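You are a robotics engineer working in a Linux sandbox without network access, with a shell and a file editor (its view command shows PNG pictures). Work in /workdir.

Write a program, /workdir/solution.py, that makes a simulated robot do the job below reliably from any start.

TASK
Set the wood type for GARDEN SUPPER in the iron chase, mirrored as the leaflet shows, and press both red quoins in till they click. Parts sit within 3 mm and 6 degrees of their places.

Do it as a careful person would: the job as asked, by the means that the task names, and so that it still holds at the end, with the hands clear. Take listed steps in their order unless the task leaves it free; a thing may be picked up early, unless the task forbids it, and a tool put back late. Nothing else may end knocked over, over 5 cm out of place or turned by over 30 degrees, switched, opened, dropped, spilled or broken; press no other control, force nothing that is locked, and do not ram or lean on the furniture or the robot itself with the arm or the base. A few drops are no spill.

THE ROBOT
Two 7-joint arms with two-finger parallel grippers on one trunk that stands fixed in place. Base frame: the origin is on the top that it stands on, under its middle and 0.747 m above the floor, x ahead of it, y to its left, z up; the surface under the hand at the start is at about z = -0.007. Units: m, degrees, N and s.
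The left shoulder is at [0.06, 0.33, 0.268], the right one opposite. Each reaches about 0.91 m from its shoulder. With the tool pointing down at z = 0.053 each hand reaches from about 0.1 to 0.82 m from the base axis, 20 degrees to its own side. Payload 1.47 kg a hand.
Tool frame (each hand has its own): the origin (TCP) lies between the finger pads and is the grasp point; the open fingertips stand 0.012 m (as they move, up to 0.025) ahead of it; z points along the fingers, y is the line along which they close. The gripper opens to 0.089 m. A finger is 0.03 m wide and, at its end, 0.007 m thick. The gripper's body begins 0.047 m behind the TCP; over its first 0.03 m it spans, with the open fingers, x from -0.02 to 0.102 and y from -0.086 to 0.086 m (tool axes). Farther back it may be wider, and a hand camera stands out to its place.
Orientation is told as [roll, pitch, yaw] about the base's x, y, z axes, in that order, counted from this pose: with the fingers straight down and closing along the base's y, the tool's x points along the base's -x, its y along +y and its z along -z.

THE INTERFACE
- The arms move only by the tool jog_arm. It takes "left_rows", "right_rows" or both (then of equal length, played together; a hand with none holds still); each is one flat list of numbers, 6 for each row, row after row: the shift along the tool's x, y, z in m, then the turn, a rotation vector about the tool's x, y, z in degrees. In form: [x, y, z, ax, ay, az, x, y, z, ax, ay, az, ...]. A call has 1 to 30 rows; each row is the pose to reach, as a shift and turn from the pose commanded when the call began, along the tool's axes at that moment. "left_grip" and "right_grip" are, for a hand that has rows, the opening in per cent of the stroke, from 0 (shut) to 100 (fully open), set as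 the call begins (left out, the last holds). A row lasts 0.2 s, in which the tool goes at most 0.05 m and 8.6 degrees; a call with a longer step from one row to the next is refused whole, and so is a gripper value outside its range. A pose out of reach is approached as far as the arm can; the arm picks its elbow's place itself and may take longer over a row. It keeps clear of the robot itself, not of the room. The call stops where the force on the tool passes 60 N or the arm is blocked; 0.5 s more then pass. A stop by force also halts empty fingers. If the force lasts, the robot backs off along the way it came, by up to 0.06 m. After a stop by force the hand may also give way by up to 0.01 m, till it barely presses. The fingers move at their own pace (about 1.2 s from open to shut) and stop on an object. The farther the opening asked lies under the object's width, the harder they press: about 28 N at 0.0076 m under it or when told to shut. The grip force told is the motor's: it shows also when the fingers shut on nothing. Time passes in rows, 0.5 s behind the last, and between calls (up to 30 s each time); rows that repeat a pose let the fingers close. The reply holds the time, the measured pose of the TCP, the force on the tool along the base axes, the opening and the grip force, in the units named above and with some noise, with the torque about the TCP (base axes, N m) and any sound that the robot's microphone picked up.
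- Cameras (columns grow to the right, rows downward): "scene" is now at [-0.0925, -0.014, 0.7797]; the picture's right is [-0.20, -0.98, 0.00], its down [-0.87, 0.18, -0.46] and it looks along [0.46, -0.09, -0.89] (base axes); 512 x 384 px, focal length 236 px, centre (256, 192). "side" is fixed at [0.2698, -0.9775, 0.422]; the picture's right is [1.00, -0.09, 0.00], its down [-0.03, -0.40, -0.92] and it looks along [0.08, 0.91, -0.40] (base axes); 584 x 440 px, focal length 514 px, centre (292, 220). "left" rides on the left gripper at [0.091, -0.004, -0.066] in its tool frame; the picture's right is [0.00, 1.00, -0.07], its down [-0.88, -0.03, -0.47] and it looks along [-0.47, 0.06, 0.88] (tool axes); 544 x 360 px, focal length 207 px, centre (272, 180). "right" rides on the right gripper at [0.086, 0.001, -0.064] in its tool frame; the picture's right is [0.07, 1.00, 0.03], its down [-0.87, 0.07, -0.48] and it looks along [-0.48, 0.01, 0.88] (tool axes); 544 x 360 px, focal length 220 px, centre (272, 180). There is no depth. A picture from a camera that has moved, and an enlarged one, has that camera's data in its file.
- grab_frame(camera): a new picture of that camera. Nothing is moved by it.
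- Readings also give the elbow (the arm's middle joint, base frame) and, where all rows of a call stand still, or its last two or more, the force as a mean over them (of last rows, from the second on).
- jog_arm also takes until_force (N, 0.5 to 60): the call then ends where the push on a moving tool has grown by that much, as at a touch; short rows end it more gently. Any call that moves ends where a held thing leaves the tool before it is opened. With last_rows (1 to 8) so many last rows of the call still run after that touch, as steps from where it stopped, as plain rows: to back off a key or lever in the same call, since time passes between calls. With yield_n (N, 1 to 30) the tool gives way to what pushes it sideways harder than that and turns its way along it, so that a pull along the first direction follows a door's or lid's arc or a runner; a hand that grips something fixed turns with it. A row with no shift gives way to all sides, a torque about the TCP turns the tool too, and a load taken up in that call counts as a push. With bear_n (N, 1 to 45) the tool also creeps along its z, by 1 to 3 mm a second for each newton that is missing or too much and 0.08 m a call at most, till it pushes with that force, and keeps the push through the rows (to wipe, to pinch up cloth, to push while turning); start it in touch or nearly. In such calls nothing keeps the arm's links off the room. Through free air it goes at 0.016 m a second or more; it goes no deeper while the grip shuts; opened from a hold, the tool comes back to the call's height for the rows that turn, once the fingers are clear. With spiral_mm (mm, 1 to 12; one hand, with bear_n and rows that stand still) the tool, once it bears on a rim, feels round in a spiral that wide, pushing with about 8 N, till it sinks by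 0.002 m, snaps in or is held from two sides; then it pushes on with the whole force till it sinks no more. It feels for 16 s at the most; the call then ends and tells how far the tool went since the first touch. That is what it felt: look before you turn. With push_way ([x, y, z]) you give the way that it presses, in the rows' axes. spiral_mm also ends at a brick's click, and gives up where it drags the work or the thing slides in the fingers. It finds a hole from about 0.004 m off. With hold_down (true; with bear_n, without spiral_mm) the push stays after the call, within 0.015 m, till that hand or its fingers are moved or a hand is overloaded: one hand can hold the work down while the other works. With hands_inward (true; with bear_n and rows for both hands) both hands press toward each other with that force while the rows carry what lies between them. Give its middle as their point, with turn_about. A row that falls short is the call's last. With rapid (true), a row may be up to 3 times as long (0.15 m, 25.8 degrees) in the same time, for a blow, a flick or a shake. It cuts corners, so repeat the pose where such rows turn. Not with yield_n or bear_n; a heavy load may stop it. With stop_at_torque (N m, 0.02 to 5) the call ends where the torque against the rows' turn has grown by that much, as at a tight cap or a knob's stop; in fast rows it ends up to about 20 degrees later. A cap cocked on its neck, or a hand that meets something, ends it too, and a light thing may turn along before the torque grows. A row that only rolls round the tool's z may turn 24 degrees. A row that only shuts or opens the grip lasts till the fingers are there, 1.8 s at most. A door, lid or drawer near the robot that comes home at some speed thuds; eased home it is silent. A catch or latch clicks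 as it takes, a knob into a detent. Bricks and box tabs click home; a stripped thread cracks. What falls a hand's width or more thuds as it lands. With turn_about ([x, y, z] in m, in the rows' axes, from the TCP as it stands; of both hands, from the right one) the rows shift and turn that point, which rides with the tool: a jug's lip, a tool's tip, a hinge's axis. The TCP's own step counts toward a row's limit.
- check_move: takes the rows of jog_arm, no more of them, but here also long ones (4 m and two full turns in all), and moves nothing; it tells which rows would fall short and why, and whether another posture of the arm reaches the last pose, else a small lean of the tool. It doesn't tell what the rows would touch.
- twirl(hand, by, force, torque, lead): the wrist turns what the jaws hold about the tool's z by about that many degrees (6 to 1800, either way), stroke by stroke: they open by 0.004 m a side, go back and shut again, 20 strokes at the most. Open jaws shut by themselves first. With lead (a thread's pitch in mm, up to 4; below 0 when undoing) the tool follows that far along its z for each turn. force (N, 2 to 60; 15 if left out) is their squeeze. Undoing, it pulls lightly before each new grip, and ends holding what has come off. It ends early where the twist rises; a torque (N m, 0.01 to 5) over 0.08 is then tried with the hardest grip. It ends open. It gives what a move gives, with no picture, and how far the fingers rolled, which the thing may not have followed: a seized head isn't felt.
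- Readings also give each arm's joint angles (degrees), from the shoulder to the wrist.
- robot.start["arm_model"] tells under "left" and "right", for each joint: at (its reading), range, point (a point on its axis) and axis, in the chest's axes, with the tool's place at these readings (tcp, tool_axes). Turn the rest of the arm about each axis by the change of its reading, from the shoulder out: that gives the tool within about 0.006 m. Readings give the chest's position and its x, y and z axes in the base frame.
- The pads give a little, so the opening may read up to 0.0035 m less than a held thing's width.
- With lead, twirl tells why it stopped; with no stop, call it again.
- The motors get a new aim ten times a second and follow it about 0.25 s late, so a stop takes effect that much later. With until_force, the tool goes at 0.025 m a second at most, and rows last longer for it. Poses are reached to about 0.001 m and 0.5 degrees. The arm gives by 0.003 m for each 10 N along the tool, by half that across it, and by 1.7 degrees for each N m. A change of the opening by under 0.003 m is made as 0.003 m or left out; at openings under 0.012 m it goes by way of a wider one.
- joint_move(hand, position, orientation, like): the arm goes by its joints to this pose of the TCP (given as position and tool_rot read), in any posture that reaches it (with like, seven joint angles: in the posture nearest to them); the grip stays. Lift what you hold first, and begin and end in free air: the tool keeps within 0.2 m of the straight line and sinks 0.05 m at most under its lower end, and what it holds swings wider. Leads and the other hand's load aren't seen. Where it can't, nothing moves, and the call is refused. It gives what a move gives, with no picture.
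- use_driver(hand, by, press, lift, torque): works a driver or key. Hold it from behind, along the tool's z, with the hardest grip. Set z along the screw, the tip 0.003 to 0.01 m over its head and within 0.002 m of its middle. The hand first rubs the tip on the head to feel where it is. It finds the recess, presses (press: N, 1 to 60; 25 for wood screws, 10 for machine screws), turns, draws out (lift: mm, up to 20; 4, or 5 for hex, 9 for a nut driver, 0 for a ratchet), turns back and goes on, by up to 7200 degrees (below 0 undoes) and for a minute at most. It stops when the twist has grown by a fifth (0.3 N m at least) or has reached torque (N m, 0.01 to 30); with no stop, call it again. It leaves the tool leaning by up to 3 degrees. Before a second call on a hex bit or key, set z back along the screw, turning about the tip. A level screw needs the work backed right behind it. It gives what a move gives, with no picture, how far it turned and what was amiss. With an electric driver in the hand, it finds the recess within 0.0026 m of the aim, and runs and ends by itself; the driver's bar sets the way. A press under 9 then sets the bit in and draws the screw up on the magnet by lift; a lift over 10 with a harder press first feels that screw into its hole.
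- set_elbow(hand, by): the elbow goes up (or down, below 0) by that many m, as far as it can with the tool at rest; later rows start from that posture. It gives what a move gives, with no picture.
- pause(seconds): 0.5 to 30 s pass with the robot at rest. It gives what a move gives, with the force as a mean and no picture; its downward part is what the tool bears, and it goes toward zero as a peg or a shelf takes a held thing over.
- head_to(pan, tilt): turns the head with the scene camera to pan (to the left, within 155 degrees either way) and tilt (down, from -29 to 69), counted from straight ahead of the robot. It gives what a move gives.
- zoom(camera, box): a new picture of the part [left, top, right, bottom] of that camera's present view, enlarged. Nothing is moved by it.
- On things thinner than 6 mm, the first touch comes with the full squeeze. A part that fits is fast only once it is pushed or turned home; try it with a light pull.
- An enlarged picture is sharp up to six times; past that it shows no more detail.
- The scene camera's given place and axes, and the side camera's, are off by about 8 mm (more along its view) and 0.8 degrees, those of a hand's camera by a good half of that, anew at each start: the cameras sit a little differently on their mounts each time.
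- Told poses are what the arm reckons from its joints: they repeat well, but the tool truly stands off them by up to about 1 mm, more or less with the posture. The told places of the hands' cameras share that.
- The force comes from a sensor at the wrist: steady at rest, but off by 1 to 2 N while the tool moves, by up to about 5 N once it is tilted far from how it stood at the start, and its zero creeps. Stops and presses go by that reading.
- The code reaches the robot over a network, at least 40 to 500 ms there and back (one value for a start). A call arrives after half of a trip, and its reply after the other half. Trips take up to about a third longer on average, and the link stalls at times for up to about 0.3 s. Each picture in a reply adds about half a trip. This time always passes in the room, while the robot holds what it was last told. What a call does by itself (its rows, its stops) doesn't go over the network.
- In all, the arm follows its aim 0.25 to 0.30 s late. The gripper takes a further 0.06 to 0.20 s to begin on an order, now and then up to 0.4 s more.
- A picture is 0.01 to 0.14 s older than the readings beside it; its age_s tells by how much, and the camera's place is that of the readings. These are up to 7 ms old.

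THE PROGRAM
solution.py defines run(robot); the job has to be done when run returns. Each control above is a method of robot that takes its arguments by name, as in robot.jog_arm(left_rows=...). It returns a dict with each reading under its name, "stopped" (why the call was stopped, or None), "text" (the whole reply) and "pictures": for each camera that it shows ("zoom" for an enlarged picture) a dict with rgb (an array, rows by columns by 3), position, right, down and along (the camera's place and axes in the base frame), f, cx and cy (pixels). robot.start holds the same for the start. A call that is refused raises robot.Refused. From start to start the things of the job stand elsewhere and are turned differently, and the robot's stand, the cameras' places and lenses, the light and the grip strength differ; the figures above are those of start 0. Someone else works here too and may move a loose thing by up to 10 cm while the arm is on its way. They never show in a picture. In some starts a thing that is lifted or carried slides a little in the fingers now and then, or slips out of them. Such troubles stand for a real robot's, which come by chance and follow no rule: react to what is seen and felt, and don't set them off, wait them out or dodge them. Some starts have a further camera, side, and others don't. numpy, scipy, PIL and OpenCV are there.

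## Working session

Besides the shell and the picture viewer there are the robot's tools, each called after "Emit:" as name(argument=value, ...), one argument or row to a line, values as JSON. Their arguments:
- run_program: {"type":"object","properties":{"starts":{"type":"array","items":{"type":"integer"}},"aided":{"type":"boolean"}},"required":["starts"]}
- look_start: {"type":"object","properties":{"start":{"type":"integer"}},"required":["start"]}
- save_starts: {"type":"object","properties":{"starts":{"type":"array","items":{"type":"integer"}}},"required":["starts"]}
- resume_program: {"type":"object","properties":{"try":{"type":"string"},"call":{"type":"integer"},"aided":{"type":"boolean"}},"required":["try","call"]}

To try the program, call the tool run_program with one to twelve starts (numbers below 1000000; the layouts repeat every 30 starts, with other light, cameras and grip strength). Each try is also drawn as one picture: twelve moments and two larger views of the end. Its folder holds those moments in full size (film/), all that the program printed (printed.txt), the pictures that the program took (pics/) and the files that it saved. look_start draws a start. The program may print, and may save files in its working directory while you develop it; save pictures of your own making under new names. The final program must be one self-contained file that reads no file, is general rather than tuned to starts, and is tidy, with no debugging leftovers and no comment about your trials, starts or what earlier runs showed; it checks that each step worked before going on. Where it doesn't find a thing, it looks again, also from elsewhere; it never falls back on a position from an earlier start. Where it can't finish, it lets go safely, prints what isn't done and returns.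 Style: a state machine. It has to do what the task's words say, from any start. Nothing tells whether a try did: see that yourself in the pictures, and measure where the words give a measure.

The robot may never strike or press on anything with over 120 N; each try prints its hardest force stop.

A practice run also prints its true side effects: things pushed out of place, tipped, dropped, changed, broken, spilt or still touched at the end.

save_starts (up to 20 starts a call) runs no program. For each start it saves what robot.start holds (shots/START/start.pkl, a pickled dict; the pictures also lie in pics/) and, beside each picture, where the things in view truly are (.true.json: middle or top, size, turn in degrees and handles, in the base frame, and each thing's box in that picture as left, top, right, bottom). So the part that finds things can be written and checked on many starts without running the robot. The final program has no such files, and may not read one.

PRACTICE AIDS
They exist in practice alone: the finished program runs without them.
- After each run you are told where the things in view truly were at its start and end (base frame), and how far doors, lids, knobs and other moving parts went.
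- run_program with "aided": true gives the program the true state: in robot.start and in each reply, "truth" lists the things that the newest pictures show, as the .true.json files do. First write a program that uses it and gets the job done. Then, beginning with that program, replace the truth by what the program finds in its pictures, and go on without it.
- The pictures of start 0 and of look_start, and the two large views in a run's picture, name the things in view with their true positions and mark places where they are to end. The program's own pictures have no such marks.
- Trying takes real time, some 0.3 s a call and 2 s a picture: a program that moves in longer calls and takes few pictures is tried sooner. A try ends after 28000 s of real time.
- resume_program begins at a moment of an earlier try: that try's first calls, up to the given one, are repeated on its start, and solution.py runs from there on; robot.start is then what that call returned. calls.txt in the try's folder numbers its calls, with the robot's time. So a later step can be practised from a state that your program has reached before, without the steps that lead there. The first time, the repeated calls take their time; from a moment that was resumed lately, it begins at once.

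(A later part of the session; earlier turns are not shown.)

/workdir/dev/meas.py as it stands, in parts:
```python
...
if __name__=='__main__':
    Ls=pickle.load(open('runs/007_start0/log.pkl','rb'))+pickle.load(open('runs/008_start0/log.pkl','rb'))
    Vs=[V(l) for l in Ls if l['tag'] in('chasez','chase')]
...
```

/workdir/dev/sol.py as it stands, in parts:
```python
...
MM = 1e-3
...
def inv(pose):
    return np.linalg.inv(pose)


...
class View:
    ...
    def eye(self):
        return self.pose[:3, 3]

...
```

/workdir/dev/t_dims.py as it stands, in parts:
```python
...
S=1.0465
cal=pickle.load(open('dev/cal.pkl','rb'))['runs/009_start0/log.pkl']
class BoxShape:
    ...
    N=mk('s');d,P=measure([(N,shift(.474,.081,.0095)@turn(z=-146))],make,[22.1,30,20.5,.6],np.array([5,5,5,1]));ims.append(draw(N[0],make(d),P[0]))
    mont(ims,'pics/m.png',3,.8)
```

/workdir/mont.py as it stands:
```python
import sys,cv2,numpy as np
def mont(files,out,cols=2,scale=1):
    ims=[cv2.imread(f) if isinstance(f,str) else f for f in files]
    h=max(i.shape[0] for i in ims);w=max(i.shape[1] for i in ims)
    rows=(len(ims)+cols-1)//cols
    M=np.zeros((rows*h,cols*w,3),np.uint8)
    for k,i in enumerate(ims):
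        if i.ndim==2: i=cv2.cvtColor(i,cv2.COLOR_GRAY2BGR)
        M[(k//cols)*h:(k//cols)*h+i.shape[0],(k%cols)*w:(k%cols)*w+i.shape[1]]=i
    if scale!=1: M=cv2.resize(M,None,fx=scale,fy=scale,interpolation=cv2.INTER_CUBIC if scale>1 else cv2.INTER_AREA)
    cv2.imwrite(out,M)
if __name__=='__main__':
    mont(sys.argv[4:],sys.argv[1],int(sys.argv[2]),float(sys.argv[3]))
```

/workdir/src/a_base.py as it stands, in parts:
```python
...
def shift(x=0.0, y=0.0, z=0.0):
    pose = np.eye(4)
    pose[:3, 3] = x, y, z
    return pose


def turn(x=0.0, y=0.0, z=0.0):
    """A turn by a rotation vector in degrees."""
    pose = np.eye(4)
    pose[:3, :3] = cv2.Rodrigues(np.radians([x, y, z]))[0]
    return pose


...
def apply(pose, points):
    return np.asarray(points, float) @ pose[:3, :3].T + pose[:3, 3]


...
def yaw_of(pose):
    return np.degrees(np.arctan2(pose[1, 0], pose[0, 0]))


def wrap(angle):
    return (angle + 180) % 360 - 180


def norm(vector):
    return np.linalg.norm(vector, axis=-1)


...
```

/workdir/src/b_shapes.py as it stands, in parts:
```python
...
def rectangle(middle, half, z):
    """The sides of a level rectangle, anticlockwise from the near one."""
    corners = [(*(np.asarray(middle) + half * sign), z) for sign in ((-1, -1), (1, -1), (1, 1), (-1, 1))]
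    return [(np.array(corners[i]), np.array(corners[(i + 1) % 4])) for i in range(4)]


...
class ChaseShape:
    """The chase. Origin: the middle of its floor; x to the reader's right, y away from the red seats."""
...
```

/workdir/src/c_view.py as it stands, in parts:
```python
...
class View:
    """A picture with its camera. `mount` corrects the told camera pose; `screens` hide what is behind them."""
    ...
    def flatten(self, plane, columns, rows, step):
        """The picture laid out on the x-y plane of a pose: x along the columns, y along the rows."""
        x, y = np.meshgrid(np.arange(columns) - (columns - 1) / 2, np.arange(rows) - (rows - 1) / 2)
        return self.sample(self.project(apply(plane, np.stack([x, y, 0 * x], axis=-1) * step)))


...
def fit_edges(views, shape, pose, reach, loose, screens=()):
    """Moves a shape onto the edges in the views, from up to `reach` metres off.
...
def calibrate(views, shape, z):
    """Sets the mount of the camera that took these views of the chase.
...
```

```bash
cd /workdir; sed "s/'truth'.*//" runs/010_start1/printed.txt | cut -c1-700; cat > dev/t_glyph.py <<'E'
import sys;sys.path.insert(0,'dev')
from t_dims import *
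W=dict(g=24,a=25,r=23,d=23.5,e=20,n=24.5,s=22.2,u=26,p=24.4,leaf=55,daisy=30)
ims=[];out=[]
L1=pickle.load(open('runs/010_start1/log.pkl','rb'));cal1={}
for h in ('left','right'):
    Vs=[View(l['pic']) for l in L1 if l['tag']=='chasez' and l['hand']==h]
    p,s,q=calibrate(Vs,ChaseShape(1.),.003);cal1[h]=(Vs[0].mount,p,s);print(h,p[:3,3],yaw_of(p),s,q)
for Ls,T,cl,S in ((pickle.load(open('runs/008_start0/log.pkl','rb')),pickle.load(open('runs/009_start0/log.pkl','rb'))[0]['truth'],cal,1.0465),(L1,L1[0]['truth'],cal1,1.064)):
  for t in T:
    k=t['name'].replace('letter ','').replace(' block','')
    if k not in W or t['tilt']: continue
    c=np.array(t['centre'])
    vs=[View(l['pic'],cl[l['hand']][0]) for l in Ls if l['tag']==t['name']]
    vs=sorted([v for v in vs if norm(v.eye[:2]-c[:2])<.1],key=lambda v:norm(v.eye[:2]-c[:2]))
    if len(vs)<2: continue
    sh=BoxShape(np.array([W[k],30 if len(k)==1 else 20,20.9])*S*MM,.7*MM)
    z=(-.0069 if c[2]<.008 else -.0009)+.01045*S
    p,q=fit_edges(vs[:1],sh,shift(c[0],c[1],z)@turn(z=t['yaw']),1*MM,(3,3,.05,0,0,2))
    F=[v.flatten(p@shift(z=(23.3-10.45)*S*MM),600 if k=='leaf' else 340,340,S*1e-4) for v in vs]
    print(len(out),k,round(norm(vs[0].eye[:2]-c[:2]),3),((p[:3,3]-c)*1e3).round(1),round(yaw_of(p)-t['yaw'],1),round(q,2))
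    out.append((k,F,[apply(inv(p),v.eye) for v in vs]))
    im=np.ascontiguousarray(F[0][::-1,:,::-1].astype(np.uint8));h,w=im.shape[:2];a=int(W[k]*5);b=150 if len(k)==1 else 100
    cv2.rectangle(im,(w//2-a,h//2-b),(w//2+a,h//2+b),(0,255,0));ims.append(im)
pickle.dump(out,open('dev/glyph_flat.pkl','wb'))
A=np.hstack([i for i in ims]);w=A.shape[1]//3+1
mont([A[:,i*w:(i+1)*w] for i in range(3)],'pics/m.png',1,.65)
E
python3 dev/t_glyph.py
```

```text
{'stopped': None, 'text': 'right hand would fall short: row 1 (row 1: joint 4 at its end (1 is at the shoulder); short by 0.022 m and 0.0 degrees; another posture of the arm reaches the last pose)', 'right hand would fall short': 'row 1 (row 1: joint 4 at its end (1 is at the shoulder); short by 0.022 m and 0.0 degrees; another posture of the arm reaches the last pose)', 
{'stopped': None, 'text': 'every row is in reach', 'every row is in reach': '', 
{'stopped': None, 'text': 'right hand would fall short: row 1 (row 1: the arm would meet the other arm; short by 0.087 m and 0.0 degrees; no clear posture reaches the last pose from here; it does with the tool turned by [21.0, 21.0, 0.0] degrees about the base axes)', 'right hand would fall short': 'row 1 (row 1: the arm would meet the other arm; short by 0.087 m and 0.0 degrees; no clear posture reaches the last pose from here; it does with the tool turned by [21.0, 21.0, 0.0] degrees about the base axes)', 
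{'stopped': None, 'text': 'right hand would fall short: row 1 (row 1: joint 4 at its end (1 is at the shoulder); short by 0.1 m and 0.0 degrees; no clear posture reaches the last pose from here)', 'right hand would fall short': 'row 1 (row 1: joint 4 at its end (1 is at the shoulder); short by 0.1 m and 0.0 degrees; no clear posture reaches the last pose from here)', 
left [ 0.34780482 -0.0128604   0.00196153] -83.6722032690952 1.0638208459521674 0.9570707070707071
right [ 0.34811961 -0.01366258  0.00211904] -83.71229656832443 1.0634012629364966 0.9791249642550758
0 g 0.005 [ 0.1 -0.5 -1. ] -0.4 1.0
1 a 0.005 [ 0.4 -0.3 -0.9] -0.2 1.0
2 r 0.011 [-0.1 -0.3 -0.9] 0.4 1.0
3 d 0.006 [ 0.1  0.1 -1. ] 0.3 1.0
4 e 0.011 [ 0.2 -0.6 -1. ] 0.5 1.0
5 n 0.005 [ 1.   0.2 -1. ] 0.4 1.0
6 leaf 0.005 [ 0.8 -0.6 -1. ] -0.2 1.0
7 leaf 0.011 [ 0.4  0.4 -1. ] -0.1 0.96
8 s 0.011 [ 0.4  0.5 -1. ] 0.2 1.0
9 p 0.011 [ 0.2  0.1 -1. ] -0.4 0.86
10 leaf 0.009 [ 0.3  0.6 -0.8] -0.4 0.75
11 daisy 0.002 [-0.8 -0.1 -0.8] 0.1 1.0
12 leaf 0.009 [-0.6  0.4 -0.8] -0.5 1.0
13 s 0.009 [-0.8 -0.2 -0.8] -0.0 1.0
14 u 0.008 [-0.8  0.2 -0.8] 0.1 1.0
```

View /workdir/pics/m.png

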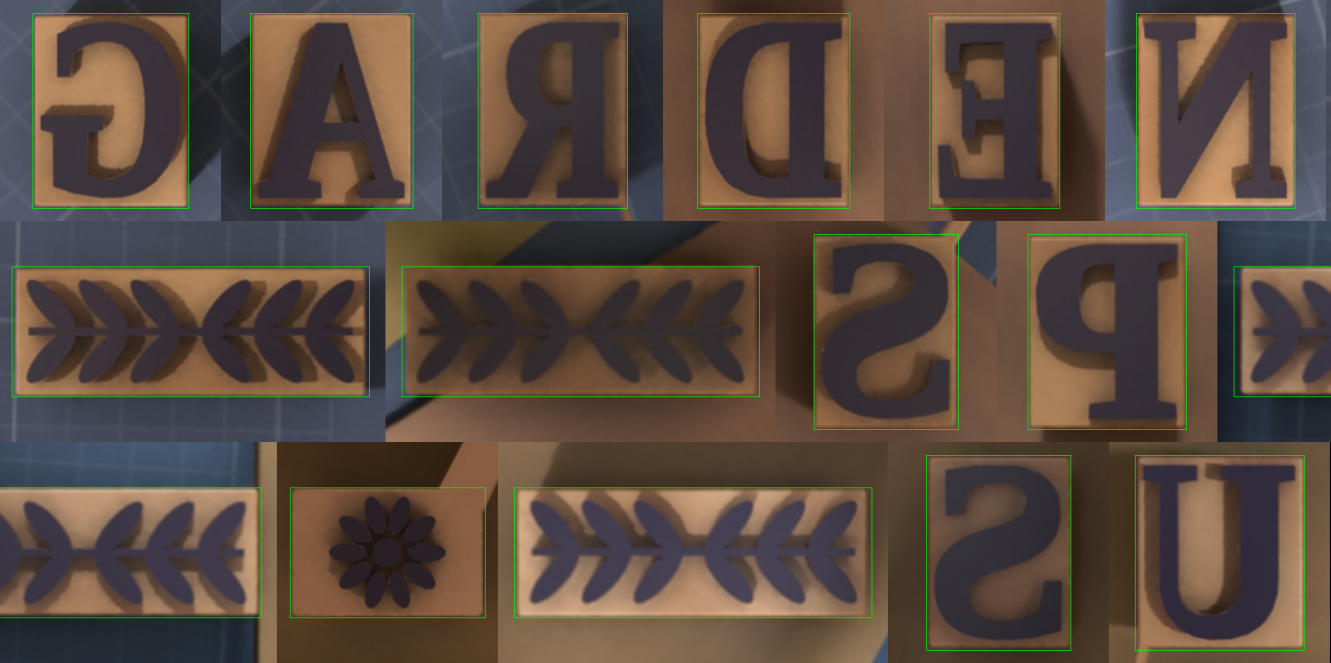

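```bash
cd /workdir; cat > dev/t_glyph2.py <<'E'
import pickle,cv2,numpy as np,sys,textwrap
sys.path.insert(0,'.')
from mont import mont
out=pickle.load(open('dev/glyph_flat.pkl','rb'))
use=dict(g=[0],a=[1],r=[2],d=[3],e=[4],n=[5],s=[8,13],u=[14],p=[9],leaf=[6,12],daisy=[11])
W=dict(g=24,a=25,r=23,d=23.5,e=20,n=24.5,s=22.2,u=26,p=24.4,leaf=55,daisy=30)
ims=[];txt=''
for k,ids in use.items():
    Fs=[]
    for i in ids:
        F=out[i][1][0];h,w=F.shape[:2]
        yy,xx=np.mgrid[:h,:w];ins=(abs(xx-(w-1)/2)<W[k]*5-(9 if len(k)==1 else 15))&(abs(yy-(h-1)/2)<(141 if len(k)==1 else 92))
        f=np.log(F[...,0]+5)-np.log(F[...,2]+5)
        lo,hi=np.percentile(f[ins],[10,85]);m=(f<(lo+hi)/2)&ins
        # local half level between the ink and the wood beside it
        core=cv2.erode(m.astype(np.uint8),np.ones((7,7))).astype(np.float32);outr=(cv2.dilate(m.astype(np.uint8),np.ones((7,7)))==0).astype(np.float32)*cv2.dilate(ins.astype(np.uint8),np.ones((9,9)))
        g=F[...,0]-F[...,2]*.8;bl=lambda a:cv2.GaussianBlur(a,(0,0),4)+1e-3*cv2.GaussianBlur(a,(0,0),30)+1e-12
        a,b=bl(g*core)/bl(core),bl(g*outr)/bl(outr)
        t=np.where(ins,np.clip((b-g)/np.maximum(b-a,4),0,1),0);t[core>0]=1;t[cv2.dilate(m.astype(np.uint8),np.ones((7,7)))==0]=0
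        Fs.append(t)
        if len(k)>1: Fs+=[t[::-1],t[:,::-1],t[::-1,::-1]]
    t=cv2.GaussianBlur(np.mean(Fs,0),(0,0),.7)
    big=cv2.resize(t,None,fx=4,fy=4)>.5
    cs=[c for c in cv2.findContours(big.astype(np.uint8),cv2.RETR_LIST,cv2.CHAIN_APPROX_NONE)[0] if cv2.contourArea(c)>16*(1000 if k!='daisy' else 5000)]
    polys=[]
    for c in sorted(cs,key=lambda c:-cv2.contourArea(c)):
        P=cv2.approxPolyDP(c,6.5,True)[:,0].astype(float);C=c[:,0].astype(float)
        from scipy.optimize import least_squares
        for it in range(4):
            A=P;B=np.roll(P,-1,0);d=B-A;u=np.clip(((C[:,None]-A)*d).sum(2)/(d*d).sum(1),0,1);j=np.linalg.norm(A+u[...,None]*d-C[:,None],axis=2).argmin(1)
            u=u[np.arange(len(C)),j];n=d[j][:,::-1]*[1,-1];n/=np.linalg.norm(n,axis=1,keepdims=True)
            J=np.zeros((len(C),len(P),2));J[np.arange(len(C)),j]+=n*(1-u[:,None]);J[np.arange(len(C)),(j+1)%len(P)]+=n*u[:,None];J=J.reshape(len(C),-1)
            P=P+np.linalg.solve(J.T@J+2*np.eye(P.size),J.T@((C-A[j])*n).sum(1)).reshape(-1,2)
        P=(P+.5)/4-[w/2,h/2];polys.append(P[::-1])
    lo,hi=polys[0].min(0),polys[0].max(0);mid=(lo+hi)/2
    print(k,[len(p) for p in polys],[round(cv2.contourArea(p.astype(np.float32),True)) for p in polys],mid.round(1),(np.array([W[k]*10,300 if len(k)==1 else 200])-(hi-lo)).round(1))
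    im=np.ascontiguousarray(out[ids[0]][1][0][:,:,::-1].astype(np.uint8))
    cv2.polylines(im,[np.round(p+[w/2-.5,h/2-.5]).astype(np.int32) for p in polys],True,(0,255,0));ims.append(im[::-1])
    s='; '.join(' '.join('%d,%d'%tuple(q) for q in np.round(p-mid*.7)) for p in polys)
    name=k.upper() if len(k)==1 else k
    ls=textwrap.wrap(s,100,drop_whitespace=False,break_on_hyphens=False)
    txt+=f'    "{name}": '+('\n'+' '*(8+len(name))).join('"%s"'%l for l in ls)+',\n'
open('dev/glyphs.txt','w').write(txt);print(len(txt))
A=np.hstack(ims);w=A.shape[1]//2+1
mont([A[:,i*w:(i+1)*w] for i in range(2)],'pics/m.png',1,.65)
E
python3 dev/t_glyph2.py
```

```text
g [51] [26520] [0.4 1. ] [24.7 29.2]
a [26, 8] [28575, -2671] [-0.4 -0.3] [24.6 29.7]
r [31, 13] [35871, -4704] [0.2 0.5] [25.4 29.5]
d [24, 16] [46121, -13253] [-0.1  0.1] [25.  30.2]
e [48] [26361] [ 1.  -0.2] [24.1 30.1]
n [36] [30248] [-0.1  0.4] [24.4 29.5]
s [58] [29657] [-0.2  0.1] [25.6 30.4]
u [39] [27537] [-0.3  0.2] [26.  31.3]
p [31, 13] [38087, -5159] [-0.1 -0.2] [25.6 30. ]
leaf [142] [40212] [0. 0.] [46.3 40.4]
daisy [54] [17981] [-0. -0.] [120.6  28.6]
5038
```

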